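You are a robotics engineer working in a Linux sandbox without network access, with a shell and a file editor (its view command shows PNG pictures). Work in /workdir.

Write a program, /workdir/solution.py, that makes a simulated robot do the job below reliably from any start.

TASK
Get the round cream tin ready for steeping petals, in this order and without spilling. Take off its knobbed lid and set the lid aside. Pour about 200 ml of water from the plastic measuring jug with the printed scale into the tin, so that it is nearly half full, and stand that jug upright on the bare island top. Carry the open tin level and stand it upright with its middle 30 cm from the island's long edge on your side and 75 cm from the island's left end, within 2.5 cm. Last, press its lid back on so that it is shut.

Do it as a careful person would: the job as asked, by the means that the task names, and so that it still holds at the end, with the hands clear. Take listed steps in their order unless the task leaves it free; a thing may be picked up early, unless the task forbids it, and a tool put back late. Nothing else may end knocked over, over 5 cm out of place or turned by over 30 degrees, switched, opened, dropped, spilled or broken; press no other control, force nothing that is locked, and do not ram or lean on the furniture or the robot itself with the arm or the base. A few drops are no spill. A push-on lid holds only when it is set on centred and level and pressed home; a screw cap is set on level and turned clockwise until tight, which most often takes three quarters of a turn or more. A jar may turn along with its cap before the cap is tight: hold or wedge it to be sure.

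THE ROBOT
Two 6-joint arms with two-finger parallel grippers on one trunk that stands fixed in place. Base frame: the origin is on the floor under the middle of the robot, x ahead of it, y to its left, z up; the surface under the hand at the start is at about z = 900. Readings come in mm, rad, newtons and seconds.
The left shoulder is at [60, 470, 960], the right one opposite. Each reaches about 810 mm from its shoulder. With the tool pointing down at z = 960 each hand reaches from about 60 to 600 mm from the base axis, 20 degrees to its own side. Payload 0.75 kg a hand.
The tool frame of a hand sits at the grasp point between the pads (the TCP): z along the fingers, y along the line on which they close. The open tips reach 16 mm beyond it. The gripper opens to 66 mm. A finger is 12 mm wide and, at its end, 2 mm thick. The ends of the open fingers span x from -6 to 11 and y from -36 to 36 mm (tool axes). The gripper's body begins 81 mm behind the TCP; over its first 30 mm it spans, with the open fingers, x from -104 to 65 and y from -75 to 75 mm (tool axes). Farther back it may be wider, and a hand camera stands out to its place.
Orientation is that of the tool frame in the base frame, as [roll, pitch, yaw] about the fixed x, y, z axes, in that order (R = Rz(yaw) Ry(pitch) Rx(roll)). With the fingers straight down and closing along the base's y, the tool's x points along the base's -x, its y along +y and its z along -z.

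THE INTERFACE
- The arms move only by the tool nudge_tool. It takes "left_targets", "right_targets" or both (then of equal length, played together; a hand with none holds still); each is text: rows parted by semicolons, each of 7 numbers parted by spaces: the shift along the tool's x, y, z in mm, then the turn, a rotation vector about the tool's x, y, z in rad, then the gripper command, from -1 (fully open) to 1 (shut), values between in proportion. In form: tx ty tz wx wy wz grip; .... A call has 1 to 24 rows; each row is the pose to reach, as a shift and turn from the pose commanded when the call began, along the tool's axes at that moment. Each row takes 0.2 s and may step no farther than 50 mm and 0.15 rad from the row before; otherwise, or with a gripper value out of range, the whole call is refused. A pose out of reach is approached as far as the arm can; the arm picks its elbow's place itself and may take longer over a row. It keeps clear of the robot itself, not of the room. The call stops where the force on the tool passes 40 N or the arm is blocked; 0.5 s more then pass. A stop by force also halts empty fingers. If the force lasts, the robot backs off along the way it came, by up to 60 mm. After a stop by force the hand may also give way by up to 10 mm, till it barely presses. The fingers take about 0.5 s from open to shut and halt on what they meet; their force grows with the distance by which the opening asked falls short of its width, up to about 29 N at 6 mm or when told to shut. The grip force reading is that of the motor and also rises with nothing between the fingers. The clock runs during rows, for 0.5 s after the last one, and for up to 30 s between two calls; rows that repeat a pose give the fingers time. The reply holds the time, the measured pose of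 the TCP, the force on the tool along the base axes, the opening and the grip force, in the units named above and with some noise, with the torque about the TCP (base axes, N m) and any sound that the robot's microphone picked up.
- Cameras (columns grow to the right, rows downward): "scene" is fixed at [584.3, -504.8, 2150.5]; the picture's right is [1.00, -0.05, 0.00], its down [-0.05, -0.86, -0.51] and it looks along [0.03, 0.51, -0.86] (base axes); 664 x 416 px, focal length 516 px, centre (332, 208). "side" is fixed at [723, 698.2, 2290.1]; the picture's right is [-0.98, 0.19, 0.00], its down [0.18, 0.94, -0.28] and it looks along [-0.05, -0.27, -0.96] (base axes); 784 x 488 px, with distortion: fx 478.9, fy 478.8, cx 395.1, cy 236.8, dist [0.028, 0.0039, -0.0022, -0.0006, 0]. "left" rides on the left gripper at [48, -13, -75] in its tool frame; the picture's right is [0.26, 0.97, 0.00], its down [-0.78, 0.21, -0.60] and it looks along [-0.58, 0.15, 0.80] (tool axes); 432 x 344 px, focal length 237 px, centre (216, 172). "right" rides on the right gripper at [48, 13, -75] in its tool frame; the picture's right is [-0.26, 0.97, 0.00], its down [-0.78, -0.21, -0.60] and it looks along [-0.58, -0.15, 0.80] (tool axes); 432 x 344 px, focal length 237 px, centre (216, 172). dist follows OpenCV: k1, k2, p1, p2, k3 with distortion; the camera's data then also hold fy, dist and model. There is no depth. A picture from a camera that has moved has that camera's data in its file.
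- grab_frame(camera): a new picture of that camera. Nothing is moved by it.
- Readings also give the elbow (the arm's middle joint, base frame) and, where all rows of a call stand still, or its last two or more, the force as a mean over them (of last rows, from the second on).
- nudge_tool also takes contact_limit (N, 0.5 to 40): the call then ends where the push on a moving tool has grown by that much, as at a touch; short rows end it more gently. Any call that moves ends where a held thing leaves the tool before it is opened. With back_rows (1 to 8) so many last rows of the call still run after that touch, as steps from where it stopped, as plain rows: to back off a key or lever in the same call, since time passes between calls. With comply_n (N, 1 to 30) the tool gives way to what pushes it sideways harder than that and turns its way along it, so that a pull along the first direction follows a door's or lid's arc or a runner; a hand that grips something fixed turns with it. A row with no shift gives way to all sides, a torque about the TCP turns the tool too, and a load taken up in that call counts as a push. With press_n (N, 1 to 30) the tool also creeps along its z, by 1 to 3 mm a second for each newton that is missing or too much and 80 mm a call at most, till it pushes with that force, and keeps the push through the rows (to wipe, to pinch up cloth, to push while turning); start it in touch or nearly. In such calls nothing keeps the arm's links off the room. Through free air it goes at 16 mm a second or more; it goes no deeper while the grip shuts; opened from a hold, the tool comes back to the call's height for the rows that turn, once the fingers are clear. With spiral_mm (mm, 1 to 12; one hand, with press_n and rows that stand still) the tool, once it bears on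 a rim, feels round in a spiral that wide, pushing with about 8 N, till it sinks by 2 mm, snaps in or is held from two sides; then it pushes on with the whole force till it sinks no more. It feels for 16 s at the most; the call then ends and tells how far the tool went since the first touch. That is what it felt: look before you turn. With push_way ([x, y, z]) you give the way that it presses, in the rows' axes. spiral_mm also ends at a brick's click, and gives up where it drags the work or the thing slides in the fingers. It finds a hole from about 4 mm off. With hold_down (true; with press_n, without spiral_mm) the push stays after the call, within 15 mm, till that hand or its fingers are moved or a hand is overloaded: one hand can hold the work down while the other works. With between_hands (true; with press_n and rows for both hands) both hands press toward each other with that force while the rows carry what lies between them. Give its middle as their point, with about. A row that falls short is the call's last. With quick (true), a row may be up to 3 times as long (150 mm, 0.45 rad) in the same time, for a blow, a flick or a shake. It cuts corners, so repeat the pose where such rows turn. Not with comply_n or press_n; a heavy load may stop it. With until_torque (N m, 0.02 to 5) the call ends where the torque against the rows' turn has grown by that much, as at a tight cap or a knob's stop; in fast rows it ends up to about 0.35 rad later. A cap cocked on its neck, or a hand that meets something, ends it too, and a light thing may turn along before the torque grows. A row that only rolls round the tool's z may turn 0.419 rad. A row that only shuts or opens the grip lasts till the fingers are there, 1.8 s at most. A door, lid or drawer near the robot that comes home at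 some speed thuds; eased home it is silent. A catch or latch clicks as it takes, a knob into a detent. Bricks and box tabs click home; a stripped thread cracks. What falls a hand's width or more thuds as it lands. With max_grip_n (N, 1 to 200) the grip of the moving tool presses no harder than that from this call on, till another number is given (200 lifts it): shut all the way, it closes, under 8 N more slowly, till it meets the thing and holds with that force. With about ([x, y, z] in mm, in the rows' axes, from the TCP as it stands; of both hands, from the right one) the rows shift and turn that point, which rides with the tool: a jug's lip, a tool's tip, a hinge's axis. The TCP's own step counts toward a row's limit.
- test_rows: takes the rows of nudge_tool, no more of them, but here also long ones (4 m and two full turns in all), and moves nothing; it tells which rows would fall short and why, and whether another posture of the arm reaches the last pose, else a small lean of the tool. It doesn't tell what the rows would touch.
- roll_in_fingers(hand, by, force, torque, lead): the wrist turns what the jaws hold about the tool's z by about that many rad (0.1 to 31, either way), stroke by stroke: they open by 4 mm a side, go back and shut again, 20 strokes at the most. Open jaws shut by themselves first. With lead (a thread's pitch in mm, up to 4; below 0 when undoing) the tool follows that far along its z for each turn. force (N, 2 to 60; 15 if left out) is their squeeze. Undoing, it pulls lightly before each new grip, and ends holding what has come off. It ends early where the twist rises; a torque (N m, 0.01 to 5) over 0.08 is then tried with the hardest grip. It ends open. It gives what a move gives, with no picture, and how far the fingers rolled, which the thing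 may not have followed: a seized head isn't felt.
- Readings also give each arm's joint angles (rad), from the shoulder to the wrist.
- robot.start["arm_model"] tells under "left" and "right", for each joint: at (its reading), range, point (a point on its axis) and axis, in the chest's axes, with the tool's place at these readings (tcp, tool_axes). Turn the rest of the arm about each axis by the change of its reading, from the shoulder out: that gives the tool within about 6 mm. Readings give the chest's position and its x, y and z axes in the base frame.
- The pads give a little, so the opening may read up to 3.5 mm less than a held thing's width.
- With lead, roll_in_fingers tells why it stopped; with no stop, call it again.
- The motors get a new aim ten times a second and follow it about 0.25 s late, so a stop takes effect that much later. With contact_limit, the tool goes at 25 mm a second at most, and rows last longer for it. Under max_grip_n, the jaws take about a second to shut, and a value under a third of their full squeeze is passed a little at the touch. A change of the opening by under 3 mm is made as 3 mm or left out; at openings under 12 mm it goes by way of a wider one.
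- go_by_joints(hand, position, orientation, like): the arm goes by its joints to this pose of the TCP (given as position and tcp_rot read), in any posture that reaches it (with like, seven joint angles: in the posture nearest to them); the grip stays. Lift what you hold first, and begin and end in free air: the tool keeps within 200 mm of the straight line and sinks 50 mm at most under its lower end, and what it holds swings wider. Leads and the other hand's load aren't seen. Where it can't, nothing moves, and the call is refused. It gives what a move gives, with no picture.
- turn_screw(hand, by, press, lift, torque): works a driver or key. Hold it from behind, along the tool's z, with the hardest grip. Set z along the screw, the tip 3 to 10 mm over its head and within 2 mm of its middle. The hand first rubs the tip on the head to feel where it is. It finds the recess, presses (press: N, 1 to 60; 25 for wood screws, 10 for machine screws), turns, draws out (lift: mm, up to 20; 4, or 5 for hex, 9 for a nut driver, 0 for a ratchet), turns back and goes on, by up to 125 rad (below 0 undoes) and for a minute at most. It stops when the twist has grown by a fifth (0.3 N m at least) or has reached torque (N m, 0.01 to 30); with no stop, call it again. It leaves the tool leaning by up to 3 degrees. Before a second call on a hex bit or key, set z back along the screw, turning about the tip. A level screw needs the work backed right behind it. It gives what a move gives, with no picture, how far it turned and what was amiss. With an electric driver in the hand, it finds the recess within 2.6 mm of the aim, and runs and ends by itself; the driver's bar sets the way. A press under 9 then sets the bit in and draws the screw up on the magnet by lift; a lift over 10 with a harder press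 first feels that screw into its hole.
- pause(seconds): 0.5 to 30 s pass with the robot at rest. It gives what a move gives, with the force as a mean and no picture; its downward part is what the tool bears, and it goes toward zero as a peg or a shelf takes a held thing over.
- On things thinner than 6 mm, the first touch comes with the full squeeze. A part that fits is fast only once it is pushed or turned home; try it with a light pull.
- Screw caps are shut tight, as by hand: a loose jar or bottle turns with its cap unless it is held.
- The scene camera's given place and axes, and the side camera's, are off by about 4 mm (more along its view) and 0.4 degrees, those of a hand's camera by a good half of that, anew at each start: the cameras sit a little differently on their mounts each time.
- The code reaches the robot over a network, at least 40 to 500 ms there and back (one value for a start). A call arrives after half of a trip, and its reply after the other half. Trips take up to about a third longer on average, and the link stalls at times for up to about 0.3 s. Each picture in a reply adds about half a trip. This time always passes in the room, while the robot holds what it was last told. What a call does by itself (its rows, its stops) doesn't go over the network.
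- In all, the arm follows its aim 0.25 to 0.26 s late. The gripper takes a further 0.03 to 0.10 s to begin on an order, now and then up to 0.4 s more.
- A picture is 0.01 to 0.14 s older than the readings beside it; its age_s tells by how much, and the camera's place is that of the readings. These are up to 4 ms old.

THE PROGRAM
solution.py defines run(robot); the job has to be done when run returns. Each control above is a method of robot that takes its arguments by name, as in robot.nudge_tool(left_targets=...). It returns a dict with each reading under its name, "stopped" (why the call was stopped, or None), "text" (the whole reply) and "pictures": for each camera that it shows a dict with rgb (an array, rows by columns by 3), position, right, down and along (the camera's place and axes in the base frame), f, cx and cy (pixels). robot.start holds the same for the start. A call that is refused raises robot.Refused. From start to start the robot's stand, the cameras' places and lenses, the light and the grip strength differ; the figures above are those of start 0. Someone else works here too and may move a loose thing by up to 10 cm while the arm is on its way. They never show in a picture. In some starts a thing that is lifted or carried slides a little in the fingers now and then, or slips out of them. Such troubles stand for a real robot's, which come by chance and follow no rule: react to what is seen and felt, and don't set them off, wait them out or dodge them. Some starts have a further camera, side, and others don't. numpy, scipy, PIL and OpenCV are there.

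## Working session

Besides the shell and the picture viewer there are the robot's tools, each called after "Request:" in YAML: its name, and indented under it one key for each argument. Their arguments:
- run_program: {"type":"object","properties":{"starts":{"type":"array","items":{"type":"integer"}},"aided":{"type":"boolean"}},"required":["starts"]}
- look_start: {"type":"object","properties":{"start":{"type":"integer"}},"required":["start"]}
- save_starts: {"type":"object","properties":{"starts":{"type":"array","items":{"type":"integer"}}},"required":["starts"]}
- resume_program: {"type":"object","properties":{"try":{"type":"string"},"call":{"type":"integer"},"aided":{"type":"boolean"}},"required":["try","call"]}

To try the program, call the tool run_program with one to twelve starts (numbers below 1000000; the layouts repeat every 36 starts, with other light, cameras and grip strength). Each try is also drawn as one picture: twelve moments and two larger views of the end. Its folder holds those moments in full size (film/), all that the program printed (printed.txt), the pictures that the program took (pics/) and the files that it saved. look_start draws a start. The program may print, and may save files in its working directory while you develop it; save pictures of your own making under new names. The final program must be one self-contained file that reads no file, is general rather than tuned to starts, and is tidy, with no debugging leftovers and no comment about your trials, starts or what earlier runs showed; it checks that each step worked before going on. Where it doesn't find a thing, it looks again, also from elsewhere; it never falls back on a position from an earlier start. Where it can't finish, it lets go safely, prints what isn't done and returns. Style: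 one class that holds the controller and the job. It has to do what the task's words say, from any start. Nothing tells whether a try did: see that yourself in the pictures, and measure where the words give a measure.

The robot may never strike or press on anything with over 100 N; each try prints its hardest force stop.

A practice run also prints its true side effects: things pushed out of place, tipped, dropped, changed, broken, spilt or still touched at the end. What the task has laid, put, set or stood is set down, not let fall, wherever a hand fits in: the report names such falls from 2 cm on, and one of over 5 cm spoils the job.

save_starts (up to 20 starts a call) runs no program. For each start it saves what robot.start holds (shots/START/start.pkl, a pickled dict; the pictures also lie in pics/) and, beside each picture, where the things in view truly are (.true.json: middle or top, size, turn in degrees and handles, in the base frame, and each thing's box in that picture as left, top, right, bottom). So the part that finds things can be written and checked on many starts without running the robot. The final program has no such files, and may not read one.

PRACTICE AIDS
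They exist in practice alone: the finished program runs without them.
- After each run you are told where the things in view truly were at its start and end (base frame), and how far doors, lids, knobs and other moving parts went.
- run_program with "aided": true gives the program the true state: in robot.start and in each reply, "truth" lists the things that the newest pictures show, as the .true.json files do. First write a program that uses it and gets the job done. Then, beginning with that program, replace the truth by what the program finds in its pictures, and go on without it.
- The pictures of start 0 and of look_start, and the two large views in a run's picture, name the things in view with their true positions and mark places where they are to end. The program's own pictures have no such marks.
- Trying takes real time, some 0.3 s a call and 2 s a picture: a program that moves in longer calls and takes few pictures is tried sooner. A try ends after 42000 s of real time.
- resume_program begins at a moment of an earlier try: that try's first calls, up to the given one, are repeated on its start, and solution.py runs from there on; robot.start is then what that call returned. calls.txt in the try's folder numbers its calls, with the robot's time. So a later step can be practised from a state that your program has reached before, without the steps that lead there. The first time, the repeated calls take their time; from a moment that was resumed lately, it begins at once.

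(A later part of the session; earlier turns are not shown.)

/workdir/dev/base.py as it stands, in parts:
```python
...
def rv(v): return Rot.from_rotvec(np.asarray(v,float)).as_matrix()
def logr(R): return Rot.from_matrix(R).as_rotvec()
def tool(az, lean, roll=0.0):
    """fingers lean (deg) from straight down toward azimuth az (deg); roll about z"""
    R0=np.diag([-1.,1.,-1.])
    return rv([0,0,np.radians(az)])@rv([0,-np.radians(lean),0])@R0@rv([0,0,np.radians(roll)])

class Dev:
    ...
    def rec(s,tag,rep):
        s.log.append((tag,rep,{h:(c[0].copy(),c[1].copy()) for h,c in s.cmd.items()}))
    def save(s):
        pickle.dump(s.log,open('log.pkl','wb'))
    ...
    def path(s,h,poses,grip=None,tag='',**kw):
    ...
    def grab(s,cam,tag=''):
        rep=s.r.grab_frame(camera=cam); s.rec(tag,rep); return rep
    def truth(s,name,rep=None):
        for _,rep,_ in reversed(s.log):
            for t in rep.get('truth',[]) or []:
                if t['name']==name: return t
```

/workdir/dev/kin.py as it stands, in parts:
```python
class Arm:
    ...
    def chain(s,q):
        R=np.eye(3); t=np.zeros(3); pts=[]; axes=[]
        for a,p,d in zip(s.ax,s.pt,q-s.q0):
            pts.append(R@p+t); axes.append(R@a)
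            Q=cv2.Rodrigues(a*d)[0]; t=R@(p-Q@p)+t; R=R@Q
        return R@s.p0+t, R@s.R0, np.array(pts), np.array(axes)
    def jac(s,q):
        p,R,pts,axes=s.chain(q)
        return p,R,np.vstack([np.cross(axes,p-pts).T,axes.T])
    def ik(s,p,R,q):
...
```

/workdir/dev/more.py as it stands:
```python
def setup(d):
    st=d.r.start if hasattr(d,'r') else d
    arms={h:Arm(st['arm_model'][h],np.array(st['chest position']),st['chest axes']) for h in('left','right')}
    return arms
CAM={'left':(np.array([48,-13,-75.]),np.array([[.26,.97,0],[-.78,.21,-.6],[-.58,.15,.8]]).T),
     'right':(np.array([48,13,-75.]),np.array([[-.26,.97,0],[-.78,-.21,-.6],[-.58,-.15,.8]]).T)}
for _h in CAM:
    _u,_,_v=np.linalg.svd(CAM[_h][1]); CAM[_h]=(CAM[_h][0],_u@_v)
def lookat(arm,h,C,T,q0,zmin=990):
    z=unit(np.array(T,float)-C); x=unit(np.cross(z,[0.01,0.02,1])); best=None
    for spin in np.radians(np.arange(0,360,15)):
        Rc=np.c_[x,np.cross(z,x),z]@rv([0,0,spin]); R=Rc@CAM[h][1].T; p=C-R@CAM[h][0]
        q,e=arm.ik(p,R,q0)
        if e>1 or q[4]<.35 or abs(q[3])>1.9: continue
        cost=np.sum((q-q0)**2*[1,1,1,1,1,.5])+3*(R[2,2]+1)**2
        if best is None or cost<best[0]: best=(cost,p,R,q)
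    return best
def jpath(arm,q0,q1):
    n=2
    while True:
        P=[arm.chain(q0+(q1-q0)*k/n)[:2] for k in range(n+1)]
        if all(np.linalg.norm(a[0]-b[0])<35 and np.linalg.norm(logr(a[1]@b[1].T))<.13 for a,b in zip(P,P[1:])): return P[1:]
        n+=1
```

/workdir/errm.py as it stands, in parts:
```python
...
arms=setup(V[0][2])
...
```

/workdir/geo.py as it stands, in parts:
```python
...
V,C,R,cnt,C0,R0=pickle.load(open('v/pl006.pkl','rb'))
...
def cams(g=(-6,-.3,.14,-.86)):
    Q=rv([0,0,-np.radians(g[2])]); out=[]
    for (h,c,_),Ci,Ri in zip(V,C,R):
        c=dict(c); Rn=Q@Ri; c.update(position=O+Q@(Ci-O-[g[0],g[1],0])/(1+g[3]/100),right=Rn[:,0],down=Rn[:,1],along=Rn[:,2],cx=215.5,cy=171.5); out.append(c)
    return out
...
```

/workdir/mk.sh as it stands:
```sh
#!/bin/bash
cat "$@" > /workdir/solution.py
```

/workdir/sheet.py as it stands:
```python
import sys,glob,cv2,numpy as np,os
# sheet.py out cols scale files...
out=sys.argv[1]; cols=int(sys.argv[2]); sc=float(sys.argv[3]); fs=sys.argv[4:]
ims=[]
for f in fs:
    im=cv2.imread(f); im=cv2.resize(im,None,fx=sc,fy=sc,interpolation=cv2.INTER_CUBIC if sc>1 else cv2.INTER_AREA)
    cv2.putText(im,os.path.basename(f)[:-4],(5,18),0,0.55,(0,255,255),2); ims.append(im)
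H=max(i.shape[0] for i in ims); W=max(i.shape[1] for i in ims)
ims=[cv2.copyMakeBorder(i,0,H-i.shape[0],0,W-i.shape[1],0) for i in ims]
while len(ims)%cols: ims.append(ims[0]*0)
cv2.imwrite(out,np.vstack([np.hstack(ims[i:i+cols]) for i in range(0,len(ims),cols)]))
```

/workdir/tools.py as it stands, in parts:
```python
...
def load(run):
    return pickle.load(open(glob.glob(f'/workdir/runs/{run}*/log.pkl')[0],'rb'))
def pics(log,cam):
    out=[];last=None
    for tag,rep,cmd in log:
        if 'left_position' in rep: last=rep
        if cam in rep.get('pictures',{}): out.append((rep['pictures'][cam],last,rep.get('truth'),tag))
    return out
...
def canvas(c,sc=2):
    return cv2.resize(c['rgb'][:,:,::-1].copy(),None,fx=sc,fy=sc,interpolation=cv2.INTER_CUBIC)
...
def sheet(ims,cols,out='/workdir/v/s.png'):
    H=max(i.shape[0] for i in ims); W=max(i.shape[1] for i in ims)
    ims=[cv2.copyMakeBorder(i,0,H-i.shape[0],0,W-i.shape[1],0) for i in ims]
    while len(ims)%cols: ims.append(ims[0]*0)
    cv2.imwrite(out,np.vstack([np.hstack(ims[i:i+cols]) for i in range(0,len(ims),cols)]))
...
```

```bash
cd /workdir; cat > fr2.py <<'E'
from tools import *
exec(open('dev/more.py').read())
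np.set_printoptions(precision=2,suppress=True)
for run,h in (('007','left'),('005','left'),('004_start2','left')):
    log=load(run); arms=setup(log[0][1]); arm=arms[h]; print(run)
    for tag,rep,cmd in log[1:][:(30 if run=='007' else 12)]:
        if 'left_position' not in rep: continue
        q=np.array(rep[h+'_joint angles'])[arm.keep]
        p,R=np.array(rep[h+'_position']),Rot.from_euler('xyz',rep[h+'_tcp_rot']).as_matrix()
        qm,_=arm.ik(p,R,q); qc,e=arm.ik(*cmd[h],q); J=arm.jac(q)[2]; tau=J[:3].T@rep[h+'_force']/1000+J[3:].T@rep[h+'_wrist_torque']
        print(tag,np.degrees(q)[1:3],np.degrees(qc-qm),tau)
E
python3 fr2.py
```

```text
007
 [28.48 51.62] [-0.2   0.57  0.19 -0.04 -0.15 -0.27] [-0.   -3.51 -3.13  0.08 -1.1   0.04]
 [28.99 51.91] [-0.05  0.28  0.36 -0.04 -0.05  0.04] [ 0.29 -1.05  0.98  0.    1.26  0.01]
 [29.22 52.31] [ 0.07  0.58  0.12 -0.03  0.14  0.23] [ 0.06 -3.61 -3.04 -0.09 -1.19 -0.02]
 [29.68 52.48] [ 0.16  0.43  0.26 -0.45  0.09  0.39] [-0.16 -1.47 -0.17 -0.17  0.35 -0.05]
 [30.02 52.6 ] [ 0.26  0.52  0.32 -0.21  0.13  0.55] [-0.21 -3.39 -2.81 -0.19 -1.1  -0.08]
 [30.42 52.88] [ 0.22  0.58  0.22 -0.05  0.09  0.1 ] [-0.19 -3.31 -3.05 -0.14 -1.25  0.01]
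 [30.88 53.11] [ 0.15  0.49  0.23 -0.02  0.03 -0.01] [ 0.31 -3.11 -3.17  0.02 -1.42 -0.05]
 [31.28 53.23] [ 0.04  0.5   0.38  0.19  0.07 -0.15] [-0.55 -3.01 -2.14 -0.28 -0.61 -0.03]
 [32.03 53.23] [ 0.13  0.17  0.56 -0.02 -0.23 -0.03] [-0.08 -0.46  1.53 -0.11  1.51 -0.01]
 [32.09 53.  ] [ 0.01 -0.25  0.49 -0.1  -0.64 -0.26] [-0.1   1.13  3.31 -0.1   2.66 -0.02]
 [32.09 53.  ] [-0.08 -0.67  0.34 -0.26 -0.69  0.16] [0.3  1.93 4.39 0.18 3.52 0.05]
 [32.09 53.  ] [-0.04 -1.05  0.14 -0.48 -0.52  0.13] [0.13 3.01 3.51 0.16 1.98 0.05]
 [32.03 52.88] [-0.06 -1.39 -0.14 -0.36 -0.46  0.  ] [0.57 2.66 2.24 0.33 1.07 0.07]
 [32.03 52.71] [-0.09 -1.84 -0.1  -0.36 -0.38 -0.04] [-0.02  2.82  1.31  0.11  0.08  0.07]
 [32.03 52.43] [-0.04 -2.23  0.07 -0.34 -0.65 -0.02] [0.27 4.85 3.34 0.23 0.83 0.02]
 [31.68 52.08] [ 0.02 -2.32  0.03 -0.48 -0.38  0.06] [-0.28  2.18 -0.43 -0.05 -1.26  0.04]
 [31.51 51.62] [-0.02 -2.54  0.46 -0.37 -0.74  0.13] [ 0.17  4.1   1.84  0.18 -0.24  0.06]
 [30.71 51.22] [ 0.02 -1.98  0.27 -0.38 -0.27  0.05] [ 0.52 -1.65 -6.52  0.1  -5.37  0.03]
 [30.42 51.22] [ 0.03 -2.15  0.09 -0.54 -0.4   0.07] [-0.15  1.77 -1.08  0.08 -1.75  0.09]
 [29.79 51.22] [-0.07 -1.93 -0.18 -0.3  -0.21  0.02] [ 0.44  0.3  -3.76  0.2  -3.65  0.02]
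 [29.68 50.71] [-0.11 -2.27  0.25 -0.34 -0.61 -0.03] [0.64 4.71 3.38 0.34 0.8  0.05]
 [29.11 50.59] [-0.11 -2.13  0.08 -0.22 -0.66  0.04] [-0.05  3.72  1.29  0.14 -0.51  0.05]
 [28.42 50.42] [ 0.07 -1.74 -0.01 -0.47 -0.12  0.21] [ 0.46 -2.08 -7.08  0.04 -5.76  0.04]
005
pre [10.31 65.32] [-0.3  -1.07  0.35  0.39 -0.39 -0.46] [-0.08 -1.54 -5.47 -0.11 -3.73 -0.  ]
at [17.3  80.67] [-0.18  1.12  0.63  0.28 -0.56 -0.44] [ 0.17 -5.86 -4.6   0.15 -0.89  0.01]
grip [17.02 80.67] [-0.19  1.45  0.68  0.16 -0.14 -0.18] [ 0.33 -5.11 -1.87 -0.11  0.33 -0.11]
up [17.42 69.67] [-0.05  0.22 -0.54  0.03  0.13  0.13] [ 0.21  2.53  5.01  0.01  2.76 -0.04]
aside [-16.9  108.52] [ 0.47 -0.87 -0.2  -0.69  0.53  0.72] [ 0.14 -0.19 -4.87  0.07 -3.37  0.  ]
a [-17.02 108.58] [ 0.45 -0.76 -0.36 -0.59  0.57  0.6 ] [ 0.45  0.22 -2.96  0.22 -2.25 -0.02]
004_start2
pre [32.72 29.11] [-0.2   0.03 -0.7   0.86  0.18 -0.52] [-0.47  4.63  6.6  -0.21  5.66  0.01]
at [35.98 50.48] [-0.19  0.55  0.68  0.39 -0.38 -0.24] [ 0.59 -7.33 -4.77  0.4  -0.91  0.03]
grip [35.7  50.42] [-0.31  0.7   0.96  0.51 -0.25  0.07] [ 0.23 -3.24  1.2   0.11  2.46  0.01]
up [36.38 48.87] [-0.28  0.29 -0.    0.5   0.32  0.11] [0.37 0.45 4.03 0.25 3.54 0.02]
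up [37.47 46.41] [-0.24 -0.52 -0.02  0.54 -0.34  0.16] [-0.1   3.88  7.21  0.11  5.31  0.01]
up [37.82 44.12] [-0.28 -0.45 -0.09  0.66 -0.4   0.01] [0.66 4.17 7.6  0.33 5.74 0.02]
up [38.39 41.08] [-0.25 -0.32 -0.35  0.64 -0.26  0.06] [-0.45  4.16  7.23 -0.12  5.59 -0.05]
```

```bash
cd /workdir; cat > errm2.py <<'E'
from geo import *
exec(open('dev/more.py').read())
exec(open('errm.py').read().split('V,C,R,cnt')[0].split('from scipy.optimize import least_squares')[1])
x=np.load('v/g1.npy'); cs=cams(x[:4]); arms=setup(V[0][2]); np.set_printoptions(precision=2)
for hand in('left','right'):
    A=[];b=[]
    for i,(h,c,rep) in enumerate(V):
        if cnt[i]<60 or h!=hand: continue
        q=np.array(rep[h+'_joint angles'])[arms[h].keep]; p,Rt,pts,ax=arms[h].chain(q); J=np.vstack([np.cross(ax,C0[i]-pts).T,ax.T])
        Rn=np.array([cs[i][k] for k in('right','down','along')]).T; W=np.array([1,1,1,300,300,300.])
        M=np.zeros((6,12)); M[:,:6]=J; M[:3,6:9]=Rt; M[3:,9:]=Rt
        A.append(M*W[:,None]); b.append(np.r_[cs[i]['position']-C0[i],logr(Rn@R0[i].T)]*W)
    A=np.array(A);b=np.array(b); w=np.ones(len(A)); sd=np.r_[[.03]*6,[1.5]*3,[.003]*3]
    for _ in range(10):
        H=np.einsum('n,nij,nik->jk',w,A,A)/4+np.diag(1/sd**2); o=np.linalg.solve(H,np.einsum('n,nij,ni->j',w,A,b)/4); e=b-A@o; w=1/(1+(e**2).mean(1)/2)
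    print(hand,np.degrees(o[:6]).round(2).tolist(),o[6:9],np.degrees(o[9:]),np.sqrt((e**2).mean(1)))
E
python3 errm2.py
cat > dev/ctl.py <<'E'
class Ctl(Dev):
    def __init__(s,robot,off=None):
        s.r=robot; s.last=robot.start; s.log=[]; s.verbose=True
        s.arms=setup(s); H=('left','right')
        s.off={h:np.radians(off[h]) if off else np.zeros(6) for h in H}
        s.aim={h:s.q(h) for h in H}; s.cmd={h:s.arms[h].chain(s.aim[h])[:2] for h in H}
        s.grip={h:-1.0 for h in H}
        s.lag={h:np.radians([[-.15,-1.8,-.4,-.25,-.4,-.2],[.15,.45,.4,.25,.3,.2]]) for h in H}
        s.rec('start',robot.start)
    def q(s,h): return np.array(s.last[h+'_joint angles'])[s.arms[h].keep]
    def true(s,h): return s.arms[h].chain(s.q(h)+s.off[h])[:2]
    def follow(s,h,Q,grip=None,hold=1,tag='',**kw):
        """Q: true joint path"""
        arm=s.arms[h]; q=s.q(h); comp=s.aim[h]-q; way=np.zeros(6,int); aims=[]; q_start=q
        for qd in Q:
            qd=qd-s.off[h]; dq=qd-q; mv=np.abs(dq)>np.radians(.1); way=np.where(mv,np.sign(dq),way).astype(int)
            want=np.where(way==0,comp,s.lag[h][(way>0).astype(int),range(6)])
            comp=comp+np.clip(want-comp,-.015,.015); q=np.where(mv,qd,q); aims.append(q+comp)
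        while np.abs(want-comp).max()>1e-6:
            comp=comp+np.clip(want-comp,-.015,.015); aims.append(q+comp)
        aims+=[aims[-1]]*hold
        show=s.show; s.show=lambda *a:None
        rep=s.path(h,[arm.chain(a)[:2] for a in aims],grip,tag,**kw); s.show=show
        s.aim[h]=s.q(h) if rep['stopped'] else aims[-1]
        if rep['stopped']: s.cmd[h]=arm.chain(s.aim[h])[:2]
        else:
            seen=s.aim[h]-s.q(h)
            for j in range(6):
                if way[j]: k=int(way[j]>0); s.lag[h][k,j]+=.5*(seen[j]-s.lag[h][k,j])
        pd,Rd=arm.chain(Q[-1])[:2]; p,R=s.true(h)
        if s.verbose and tag: print(f"{tag} t={rep['time_s']} p={p} err={p-pd} rerr={np.degrees(logr(R@Rd.T))} lag={np.degrees(s.aim[h]-s.q(h))} F={rep[h+'_force']} w={rep[h+'_width']} g={rep[h+'_grip_force']} {rep['stopped'] or ''} {[l for l in rep['text'].split(chr(10)) if 'sound' in l or 'hear' in l] or ''}")
        return rep
    def solve(s,h,poses):
        q=s.q(h)+s.off[h]; Q=[]
        for p,R in poses:
            q,e=s.arms[h].ik(p,R,q); Q.append(q)
            if e>2: print('unreachable',p,e)
        return Q
    def go(s,h,p=None,R=None,step=25,turn=.1,**kw):
        a=s.true(h); b=(a[0] if p is None else np.array(p,float), a[1] if R is None else R)
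        w=logr(b[1]@a[1].T); n=int(max(1,np.ceil(1.5*np.linalg.norm(b[0]-a[0])/step),np.ceil(1.5*np.linalg.norm(w)/turn)))
        t=np.arange(1,n+1)/n; t=t*t*(3-2*t)
        return s.follow(h,s.solve(h,[(a[0]+(b[0]-a[0])*k,rv(w*k)@a[1]) for k in t]),**kw)
    def swing(s,h,p,R,**kw):
        arm=s.arms[h]; q0=s.q(h)+s.off[h]; q1,e=arm.ik(np.array(p,float),R,q0)
        if e>2: print('unreachable',p,e)
        n=int(1.5*len(jpath(arm,q0,q1)))+1; t=np.arange(1,n+1)/n; t=t*t*(3-2*t)
        return s.follow(h,[q0+(q1-q0)*k for k in t],**kw)
    def settle(s,h,p,R,tol=1.5,n=3,tag=''):
        for _ in range(n):
            if np.linalg.norm(s.true(h)[0]-p)<tol: break
            s.go(h,p,R,tag=tag)
    def fingers(s,h,g,n=3,tag='',**kw):
        return s.follow(h,[s.q(h)+s.off[h]],grip=g,hold=n-1,tag=tag,**kw)
    def tell(s,*names):
        s.grab('scene')
        print('   ',[(n,s.truth(n)['centre'],s.truth(n)['tilt'],s.truth(n)['yaw']) for n in names])
E
```

```text
left [-0.61, 0.13, -0.18, 1.34, 0.87, -2.03] [ 1.   -1.27  0.48] [0.1  0.08 0.03] [1.37 0.71 0.46 0.78 0.84 1.7  2.33 2.18 1.86 1.02 0.94 0.97 1.05 1.21 0.49 0.72 0.83]
right [-0.28, -0.96, 1.35, 1.06, -1.17, -1.88] [0.24 3.21 1.71] [-0.02 -0.15 -0.05] [1.46 1.68 2.61 2.88 1.59 3.3  3.17 3.48 4.78 4.16 3.23 2.91 2.03 2.04 1.79 1.08 1.88 3.97 3.33 3.73 5.63 4.82 1.89]
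```

```bash
cd /workdir; cat > dev/e1.py <<'E'
OFF={'left':[-0.61,0.13,-0.18,1.34,0.87,-2.03],'right':[-0.28,-0.96,1.35,1.06,-1.17,-1.88]}
def Rz(a): return rv([0,0,np.radians(a)])
def Ry(a): return rv([0,np.radians(a),0])
def run(robot):
    d=Ctl(robot,OFF); np.set_printoptions(precision=1)
    try:
        k=np.array([410,70,1006.]); R=tool(-49,25); L='left'; H='right'
        d.swing(L,k+[0,0,70],R,tag='over',grip=-.6); d.go(L,k,R,tag='at'); d.settle(L,k,R,tag='s')
        d.fingers(L,1,tag='grip'); d.go(L,k+[0,0,50],tag='up')
        a=np.array([370,330,940.]); Ra=tool(-24,25); d.go(L,a+[0,0,110],Ra); d.go(L,a+[0,0,15],Ra,tag='low'); d.tell('lid')
        d.go(L,a-[0,0,3],Ra,step=6,tag='down'); d.tell('lid'); d.fingers(L,-.5,tag='open'); d.go(L,a+[0,0,120]); d.tell('lid','petal tin')
        T=np.array([410,72,950.]); az,el=np.radians([145,52]); C=T+215*np.array([np.cos(az)*np.cos(el),np.sin(az)*np.cos(el),np.sin(el)])
        b=lookat(d.arms[L],L,C,T+[0,0,15],d.q(L)); d.swing(L,b[1],b[2],grip=-1,tag='watch'); d.grab(L)
        J=np.array([410,-151,900.]); RJ=Rz(90)
        gp=np.array([-95,0,88.]); gR=RJ.T@tool(0,55)
        p=J+RJ@gp; R=RJ@gR
        d.swing(H,p-R[:,2]*70+[0,0,30],R,grip=-.15,tag='pre'); d.go(H,p-R[:,2]*45,R,tag='pre2'); d.grab(H)
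        d.go(H,p,R,step=12,tag='in'); d.settle(H,p,R,tag='s'); d.grab(H); d.tell('measuring jug')
        d.fingers(H,1,tag='grip'); d.grab(H); d.tell('measuring jug')
        d.go(H,p+[0,0,35],R,step=8,tag='lift'); d.grab(H); d.tell('measuring jug')
    finally: d.save()
E
./mk.sh dev/base.py dev/kin.py dev/more.py dev/ctl.py dev/e1.py
```

```text
(no output)
```

Request:
run_program:
  starts: [0]
  aided: true

```text
start 0: the program ran to its end; ended at 40 s after 30 calls; force stops 0; side effects: measure is still touched; picture: runs/008_start0/film.png
truly, at the start (base frame, mm): petal tin middle [410.0, 70.0, 940.0], turned -90.0 degrees; measuring jug middle [410.0, -165.0, 972.0], turned -90.0 degrees; island top top [710.0, 350.0, 900.0], turned -90.0 degrees; lid middle [410.0, 70.0, 988.0], turned -90.0 degrees; rose petal middle [336.0, -574.0, 903.0], turned -19.0 degrees; rose middle [420.0, -566.0, 926.0], turned -106.0 degrees; short rose middle [468.0, -473.0, 932.0], turned -130.0 degrees; stem offcut middle [356.0, -620.0, 902.0], turned 175.0 degrees; rose middle [442.0, -566.0, 925.0], turned -119.0 degrees; rose middle [476.0, -580.0, 942.0], turned -130.0 degrees; rose middle [446.0, -602.0, 920.0], turned -133.0 degrees; rose middle [488.0, -620.0, 929.0], turned -131.0 degrees; rose leaf middle [444.0, -689.0, 902.0], turned -101.0 degrees; rose middle [505.0, -615.0, 928.0], turned -138.0 degrees; rose leaf middle [547.0, -622.0, 901.0], turned -46.0 degrees; rose leaf middle [569.0, -610.0, 901.0], turned -23.0 degrees
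truly, at the end (base frame, mm): petal tin middle [409.0, 73.0, 940.0], turned -90.0 degrees; measuring jug middle [415.0, -169.0, 994.0], turned -86.0 degrees; island top top [710.0, 350.0, 900.0], turned -90.0 degrees; lid middle [374.0, 329.0, 922.0], turned -64.0 degrees; rose leaf middle [545.0, -183.0, 902.0], turned -61.0 degrees; stem offcut middle [612.0, -222.0, 903.0], turned -124.0 degrees; short rose middle [468.0, -473.0, 932.0], turned -130.0 degrees; rose middle [420.0, -566.0, 926.0], turned -106.0 degrees; rose petal middle [568.0, -84.0, 903.0], turned 19.0 degrees; rose middle [442.0, -566.0, 925.0], turned -119.0 degrees; rose middle [476.0, -580.0, 942.0], turned -130.0 degrees; rose leaf middle [572.0, 60.0, 901.0], turned -27.0 degrees; rose petal middle [612.0, -404.0, 902.0], turned -4.0 degrees; rose middle [446.0, -602.0, 920.0], turned -133.0 degrees; rose middle [488.0, -620.0, 929.0], turned -131.0 degrees; rose leaf middle [540.0, 337.0, 901.0], turned 76.0 degrees
truly, parts that move: top left island unit drawer slides from 0 (shut) to 475 (open) mm: 0 at the start, 0 to 0 on the way, 0 at the end
 F=[7.1, -7.3, 15.3] w=53.0 g=0.0  
s t=7.1 p=[ 410.2   68.7 1009.2] err=[ 0.2 -1.4  3.2] rerr=[-0.5 -0.2  0.5] lag=[ 0.1  0.7  0.9 -0.2  0.4 -0.4] F=[2.2, -0.4, 6.5] w=53.0 g=0.3  
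s t=8.1 p=[ 410.    68.9 1009.1] err=[ 0.  -1.1  3. ] rerr=[-0.4 -0.1  0.6] lag=[-0.3  0.7  1.   0.2  0.4 -0.9] F=[10.6, -13.5, 15.6] w=53.0 g=0.3  
grip t=9.6 p=[ 409.8   70.  1010.2] err=[-0.2  1.1  1.2] rerr=[ 0.1 -0.1 -0.4] lag=[-0.1  0.9  0.9  0.1  0.2 -0.2] F=[-4.3, 3.4, 4.5] w=19.7 g=28.8  
up t=11.2 p=[ 410.2   71.9 1054.6] err=[ 0.2  1.9 -1.4] rerr=[ 0.4  0.2 -0.1] lag=[ 0.  -1.9 -0.5  0.1  0.   0. ] F=[-0.3, -0.8, -10.8] w=19.7 g=28.9  ['heard: pop']
low t=17.1 p=[369.1 330.9 952.6] err=[-0.9  0.9 -2.4] rerr=[-0.3  0.2 -0.3] lag=[ 0.6  0.6  0.1 -1.1  0.   1.2] F=[2.1, 1.7, 7.1] w=19.7 g=28.6  
    [('lid', [371.0, 331.0, 930.0], 0, -64.0)]
down t=18.8 p=[371.5 329.  944.3] err=[ 1.5 -1.   7.3] rerr=[-0.7 -1.  -0.2] lag=[ 0.5  1.6  0.6 -1.4 -0.2  1.4] F=[-0.5, 3.1, 22.3] w=19.7 g=28.7  
    [('lid', [373.0, 329.0, 922.0], 0, -64.0)]
open t=21.1 p=[372.1 328.7 944.6] err=[ 0.7 -0.3  0.4] rerr=[-0.1 -0.2  0. ] lag=[ 0.5  1.6  0.6 -1.4  0.   1.4] F=[2.6, -2.7, 3.6] w=49.6 g=0.1  
    [('lid', [374.0, 329.0, 922.0], 0, -64.0), ('petal tin', [409.0, 73.0, 940.0], 0, -90.0)]
watch t=26.4 p=[ 344.8  111.9 1045.6] err=[-0.5 -1.3 -3.2] rerr=[0.4 0.5 0.4] lag=[ 0.2  0.7 -0.6 -0.1  0.3  0.2] F=[-12.2, 11.2, -7.0] w=66.0 g=0.1  
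pre t=31.2 p=[ 353.5 -246.8 1057.8] err=[ 0.9 -0.8 -0.4] rerr=[-0.7 -0.4  0. ] lag=[ 0.1  0.3  0.2  0.5 -0.6  0.1] F=[0.2, 0.9, 7.2] w=38.1 g=0.0  
pre2 t=32.6 p=[ 373.  -246.  1012.8] err=[-0.1  0.  -1. ] rerr=[-0.3 -0.1 -0.1] lag=[-0.3  0.1  0.3  0.4 -0.8 -0.2] F=[-0.7, 2.2, 6.9] w=38.1 g=0.1  
in t=34.7 p=[ 408.9 -247.4  986.6] err=[-1.  -1.4 -1.4] rerr=[-0.   0.2 -0. ] lag=[-0.2  0.4 -0.7  0.2 -0.6 -0.1] F=[-11.1, -9.4, 1.6] w=37.7 g=0.0  
s t=35.6 p=[ 410.1 -246.5  987.8] err=[ 0.1 -0.5 -0.2] rerr=[-0.   0.1  0. ] lag=[-0.1  0.3 -0.6  0.1 -0.6  0.2] F=[-10.7, -9.7, -1.7] w=37.7 g=0.0  
    [('measuring jug', [416.0, -162.0, 973.0], 0, -86.0)]
grip t=37.2 p=[ 410.8 -244.8  988.4] err=[0.7 1.7 0.6] rerr=[ 0.8 -0.3 -0.2] lag=[-0.2  0.2 -0.5  0.7 -0.3 -1.1] F=[-8.2, -5.3, -0.1] w=9.9 g=28.6  
    [('measuring jug', [418.0, -164.0, 973.0], 0, -87.0)]
lift t=39.5 p=[ 409.4 -248.2 1018.8] err=[-0.6 -2.2 -4.2] rerr=[-1.3  0.4  0.3] lag=[-0.1 -2.  -1.   0.3  0.2  0.7] F=[1.8, 1.2, -15.6] w=9.5 g=29.8  
    [('measuring jug', [415.0, -169.0, 994.0], 7, -86.0)]
```

```bash
cd /workdir; python3 sheet.py v/s.png 3 1.4 $(ls runs/008_start0/pics/*right.png | tail -4) $(ls runs/008_start0/pics/*left.png | tail -1)
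```

```text
(no output)
```

View /workdir/v/s.png

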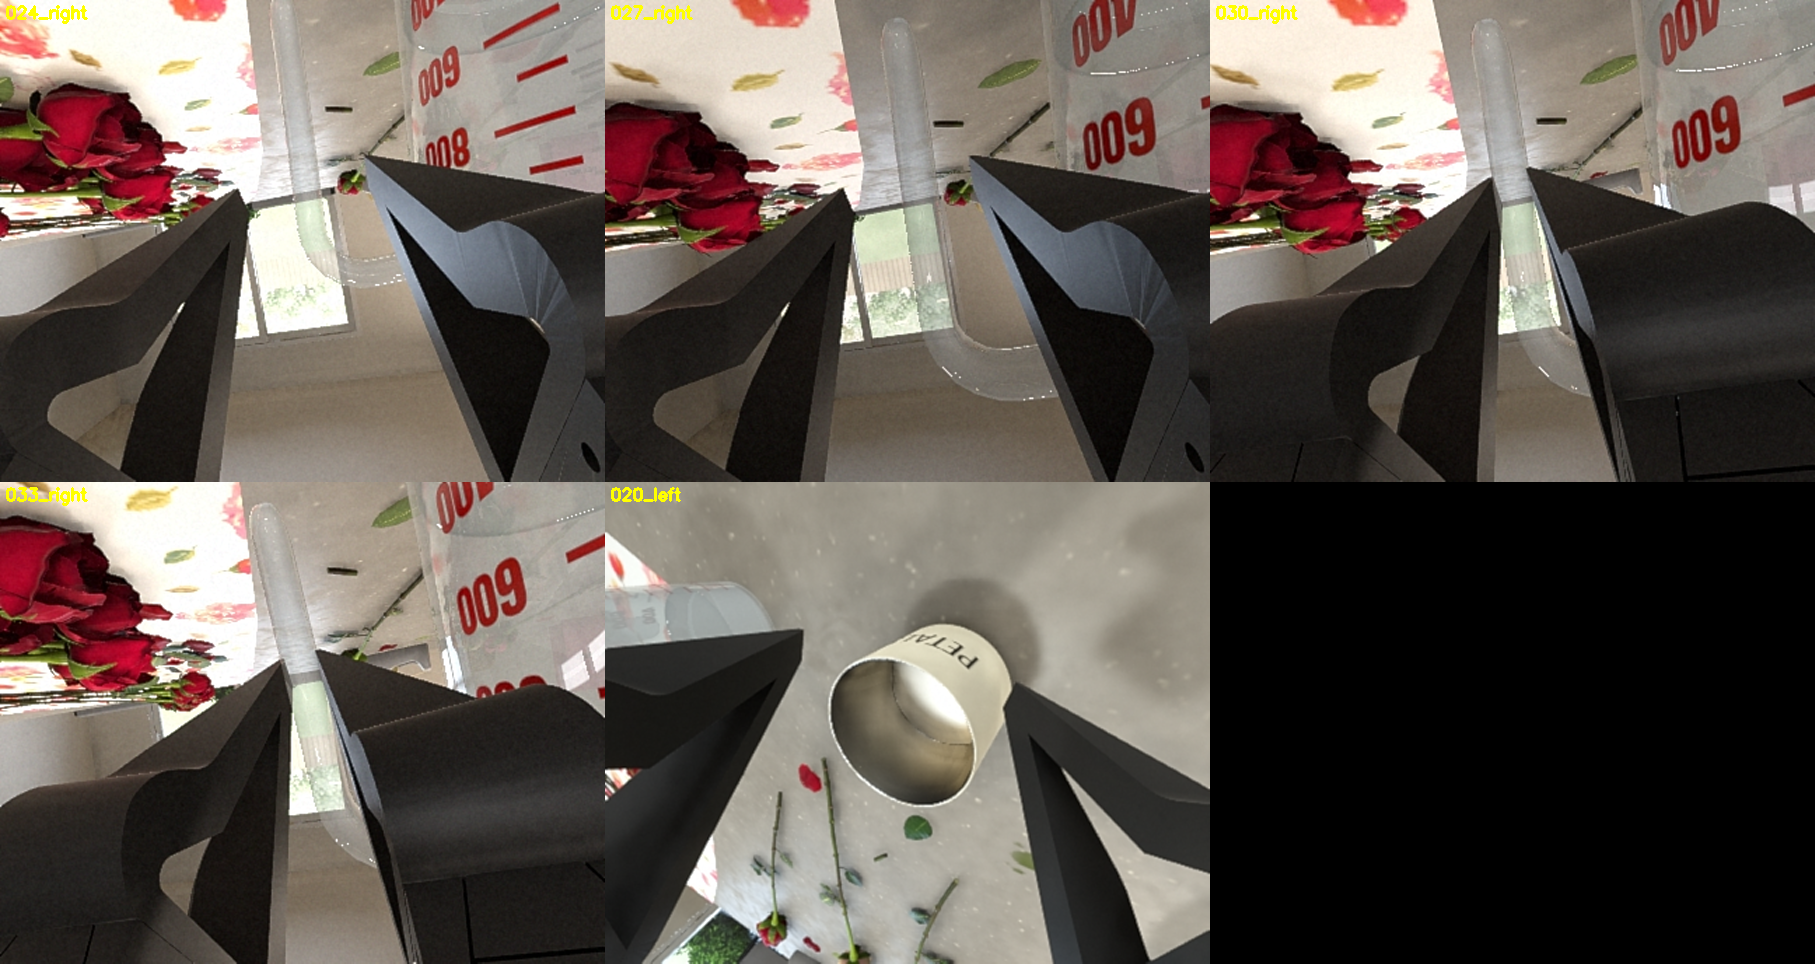

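```bash
cd /workdir; cat > dev/e1.py <<'E'
OFF={'left':[-0.61,0.13,-0.18,1.34,0.87,-2.03],'right':[-0.28,-0.96,1.35,1.06,-1.17,-1.88]}
def Rz(a): return rv([0,0,np.radians(a)])
def Ry(a): return rv([0,np.radians(a),0])
def run(robot):
    d=Ctl(robot,OFF); np.set_printoptions(precision=1)
    try:
        k=np.array([410,70,1009.]); R=tool(-49,25); L='left'; H='right'
        d.swing(L,k+[0,0,70],R,grip=-.6); d.go(L,k,R); d.settle(L,k,R)
        d.fingers(L,1); d.go(L,k+[0,0,50])
        a=np.array([370,330,943.]); Ra=tool(-24,25); d.go(L,a+[0,0,110],Ra); d.go(L,a+[0,0,15],Ra)
        d.go(L,a-[0,0,1],Ra,step=6); d.fingers(L,-.5); d.go(L,a+[0,0,120])
        T=np.array([410,72,950.]); az,el=np.radians([145,52]); C=T+215*np.array([np.cos(az)*np.cos(el),np.sin(az)*np.cos(el),np.sin(el)])
        b=lookat(d.arms[L],L,C,T+[0,0,25],d.q(L)); d.swing(L,b[1],b[2],grip=-1); d.grab(L)
        J=np.array([410,-151,900.]); RJ=Rz(90)
        gp=np.array([-97,0,88.]); gR=RJ.T@tool(0,55)
        p=J+RJ@gp; R=RJ@gR
        d.swing(H,p-R[:,2]*70+[0,0,30],R,grip=.18); d.go(H,p-R[:,2]*45,R); d.grab(H)
        d.go(H,p,R,step=12); d.settle(H,p,R); d.grab(H); d.tell('measuring jug')
        d.fingers(H,1,tag='grip'); d.grab(H); d.tell('measuring jug')
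        d.go(H,p+[0,0,45],R,step=8,tag='lift'); d.grab(H); d.tell('measuring jug')
        t=d.truth('measuring jug'); RJ=Rz(t['yaw']+180)@Ry(t['tilt']); J=np.array(t['centre'])-RJ@[-14,0,72.5]
        p,R=d.true(H); gp=RJ.T@(p-J); gR=RJ.T@R; tip=np.array([70,0,144.])
        def pose(th,az=125):
            RJ=Rz(az)@Ry(th); a=np.interp(th,[0,30,55,70],[75,50,22,18]); z=np.interp(th,[0,30,55,70],[1085,1050,1012,1002])
            s=np.array([410,72,z])-Rz(az)@[a,0,0]
            return s+RJ@(gp-tip),RJ@gR
        d.go(H,*pose(10),step=15,tag='pre'); d.grab(L); d.tell('measuring jug')
        d.follow(H,d.solve(H,[pose(th) for th in range(12,51,2)]),tag='50'); d.grab(L); d.grab(H); d.tell('measuring jug')
        for th in range(54,82,2):
            d.go(H,*pose(th),turn=.02); d.grab(L); r=robot.pause(seconds=2); d.rec('pause',r); d.grab(L); d.grab(H)
            t=d.truth('measuring jug'); print(th,t['tilt'],t['centre'],r['right_mean force'] if 'right_mean force' in r else r['right_force'],[l for l in r['text'].split('\n') if 'hear' in l])
        d.follow(H,d.solve(H,[pose(th) for th in range(78,8,-3)]),tag='back'); d.grab(L); d.grab(H); d.tell('measuring jug','petal tin'); d.grab('side')
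    finally: d.save()
E
./mk.sh dev/base.py dev/kin.py dev/more.py dev/ctl.py dev/e1.py
```

```text
(no output)
```

Request:
run_program:
  starts: [0]
  aided: true

```text
start 0: the program ran to its end; ended at 116 s after 110 calls; force stops 0; side effects: measure is still touched; picture: runs/009_start0/film.png
truly, at the start (base frame, mm): petal tin middle [410.0, 70.0, 940.0], turned -90.0 degrees; measuring jug middle [410.0, -165.0, 972.0], turned -90.0 degrees; island top top [710.0, 350.0, 900.0], turned -90.0 degrees; lid middle [410.0, 70.0, 988.0], turned -90.0 degrees; rose petal middle [336.0, -574.0, 903.0], turned -19.0 degrees; rose middle [420.0, -566.0, 926.0], turned -106.0 degrees; short rose middle [468.0, -473.0, 932.0], turned -130.0 degrees; stem offcut middle [356.0, -620.0, 902.0], turned 175.0 degrees; rose middle [442.0, -566.0, 925.0], turned -119.0 degrees; rose middle [476.0, -580.0, 942.0], turned -130.0 degrees; rose middle [446.0, -602.0, 920.0], turned -133.0 degrees; rose middle [488.0, -620.0, 929.0], turned -131.0 degrees; rose leaf middle [444.0, -689.0, 902.0], turned -101.0 degrees; rose middle [505.0, -615.0, 928.0], turned -138.0 degrees; rose leaf middle [547.0, -622.0, 901.0], turned -46.0 degrees; rose leaf middle [569.0, -610.0, 901.0], turned -23.0 degrees
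truly, at the end (base frame, mm): petal tin middle [410.0, 70.0, 940.0], turned -90.0 degrees; measuring jug middle [505.0, -62.0, 1016.0], turned -55.0 degrees; island top top [710.0, 350.0, 900.0], turned -90.0 degrees; lid middle [374.0, 329.0, 922.0], turned -65.0 degrees; rose petal middle [568.0, -84.0, 903.0], turned 19.0 degrees; rose leaf middle [545.0, -183.0, 902.0], turned -61.0 degrees; stem offcut middle [612.0, -222.0, 903.0], turned -124.0 degrees; stem offcut middle [644.0, 18.0, 903.0], turned -38.0 degrees; rose leaf middle [572.0, 60.0, 901.0], turned -27.0 degrees; rose petal middle [612.0, -404.0, 902.0], turned -4.0 degrees; rose leaf middle [540.0, 337.0, 901.0], turned 76.0 degrees; rose middle [740.0, -54.0, 926.0], turned -174.0 degrees; short rose middle [468.0, -473.0, 932.0], turned -130.0 degrees; rose middle [476.0, -580.0, 942.0], turned -130.0 degrees; rose middle [420.0, -566.0, 926.0], turned -106.0 degrees; rose middle [442.0, -566.0, 925.0], turned -119.0 degrees
truly, parts that move: top left island unit drawer slides from 0 (shut) to 475 (open) mm: 0 at the start, 0 to 0 on the way, 0 at the end
    [('measuring jug', [418.0, -163.0, 972.0], 0, -89.0)]
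grip t=36.8 p=[ 411.6 -250.1  986.4] err=[ 0.   0.  -0.8] rerr=[-0.1  0.1  0. ] lag=[-0.1  0.2  0.4  0.6  0.  -0.5] F=[-2.3, 1.3, 5.3] w=10.5 g=29.3  
    [('measuring jug', [419.0, -169.0, 972.0], 0, -90.0)]
lift t=39.6 p=[ 408.5 -250.7 1027.3] err=[-1.5 -2.7 -5.7] rerr=[-2.   0.6  0.2] lag=[-0.1 -2.2 -0.9  0.5 -0.4  0.6] F=[2.2, 2.1, -13.9] w=9.5 g=29.8  
    [('measuring jug', [414.0, -172.0, 1001.0], 8, -90.0)]
pre t=44.3 p=[ 543.4 -128.4 1035.3] err=[  0.6  -1.  -11.3] rerr=[-1.5  0.4  0.3] lag=[-0.3 -0.3 -1.1  1.5 -0.2  0.1] F=[-17.0, -10.8, -8.8] w=9.5 g=29.0  
    [('measuring jug', [504.0, -64.0, 1004.0], 11, -54.0)]
50 t=49.5 p=[ 506.8  -75.2 1101.8] err=[-0.3  1.2 -8.4] rerr=[-0.9  0.8  0. ] lag=[-0.1 -0.5 -1.   0.1 -0.4  0.5] F=[-11.6, -18.0, -9.1] w=9.5 g=28.7  
    [('measuring jug', [487.0, -41.0, 1029.0], 50, -53.0)]
54 53 [484.0, -34.0, 1036.0] [-9.62, -16.78, -9.06] []
56 56 [483.0, -34.0, 1037.0] [-8.7, -16.09, -8.42] []
58 58 [483.0, -33.0, 1043.0] [-6.13, -12.32, -6.92] []
60 59 [480.0, -31.0, 1044.0] [-6.06, -12.49, -6.09] []
62 61 [479.0, -29.0, 1046.0] [-6.99, -14.56, -7.06] []
64 63 [478.0, -27.0, 1049.0] [-7.29, -15.1, -6.97] []
66 65 [477.0, -26.0, 1052.0] [-8.92, -18.56, -8.66] []
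68 67 [475.0, -24.0, 1054.0] [-8.73, -19.0, -8.31] []
70 69 [475.0, -23.0, 1057.0] [-8.58, -19.34, -8.13] []
72 71 [473.0, -21.0, 1060.0] [-8.51, -19.91, -8.17] []
74 73 [471.0, -18.0, 1063.0] [-7.6, -17.21, -6.63] []
76 75 [470.0, -18.0, 1065.0] [-8.01, -19.82, -7.63] []
78 77 [468.0, -15.0, 1068.0] [-8.2, -20.69, -7.55] []
80 79 [467.0, -14.0, 1072.0] [-7.55, -18.87, -6.37] []
back t=115.7 p=[ 544.  -128.4 1043.1] err=[ 1.  -0.7 -1.6] rerr=[-0.1  0.3 -0.3] lag=[-0.2 -0.7  0.5  1.2 -0.7 -0.2] F=[4.3, 4.3, 4.5] w=9.2 g=29.0  
    [('measuring jug', [505.0, -62.0, 1016.0], 8, -55.0), ('petal tin', [410.0, 70.0, 940.0], 0, -90.0)]
```

```bash
cd /workdir; python3 - <<'E'
from tools import *
log=load('009'); P=pics(log,'left'); print(len(P))
ims=[]
for i in (2,3,15,17,19,21,22,23,25,27,29,31):
    im=canvas(P[i][0],1.1); t=[t for t in P[i][2] if t['name']=='measuring jug']; cv2.putText(im,f"{i} {t[0]['tilt'] if t else ''}",(5,20),0,.7,(0,255,255),2); ims.append(im)
sheet(ims,4)
print([t for t in P[-1][2] if t['name'] in('petal tin','measuring jug')])
E
```

```text
33
[{'name': 'petal tin', 'centre': [410.0, 70.0, 940.0], 'size': [96.0, 96.0, 80.0], 'yaw': -90.0, 'tilt': 0, 'foot_top_z': [900.0, 980.0]}, {'name': 'measuring jug', 'centre': [505.0, -62.0, 1016.0], 'size': [173.0, 120.0, 145.0], 'yaw': -55.0, 'tilt': 8, 'foot_top_z': [932.0, 1100.0], 'handles': [[550.0, -126.0, 1034.0]]}]
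```

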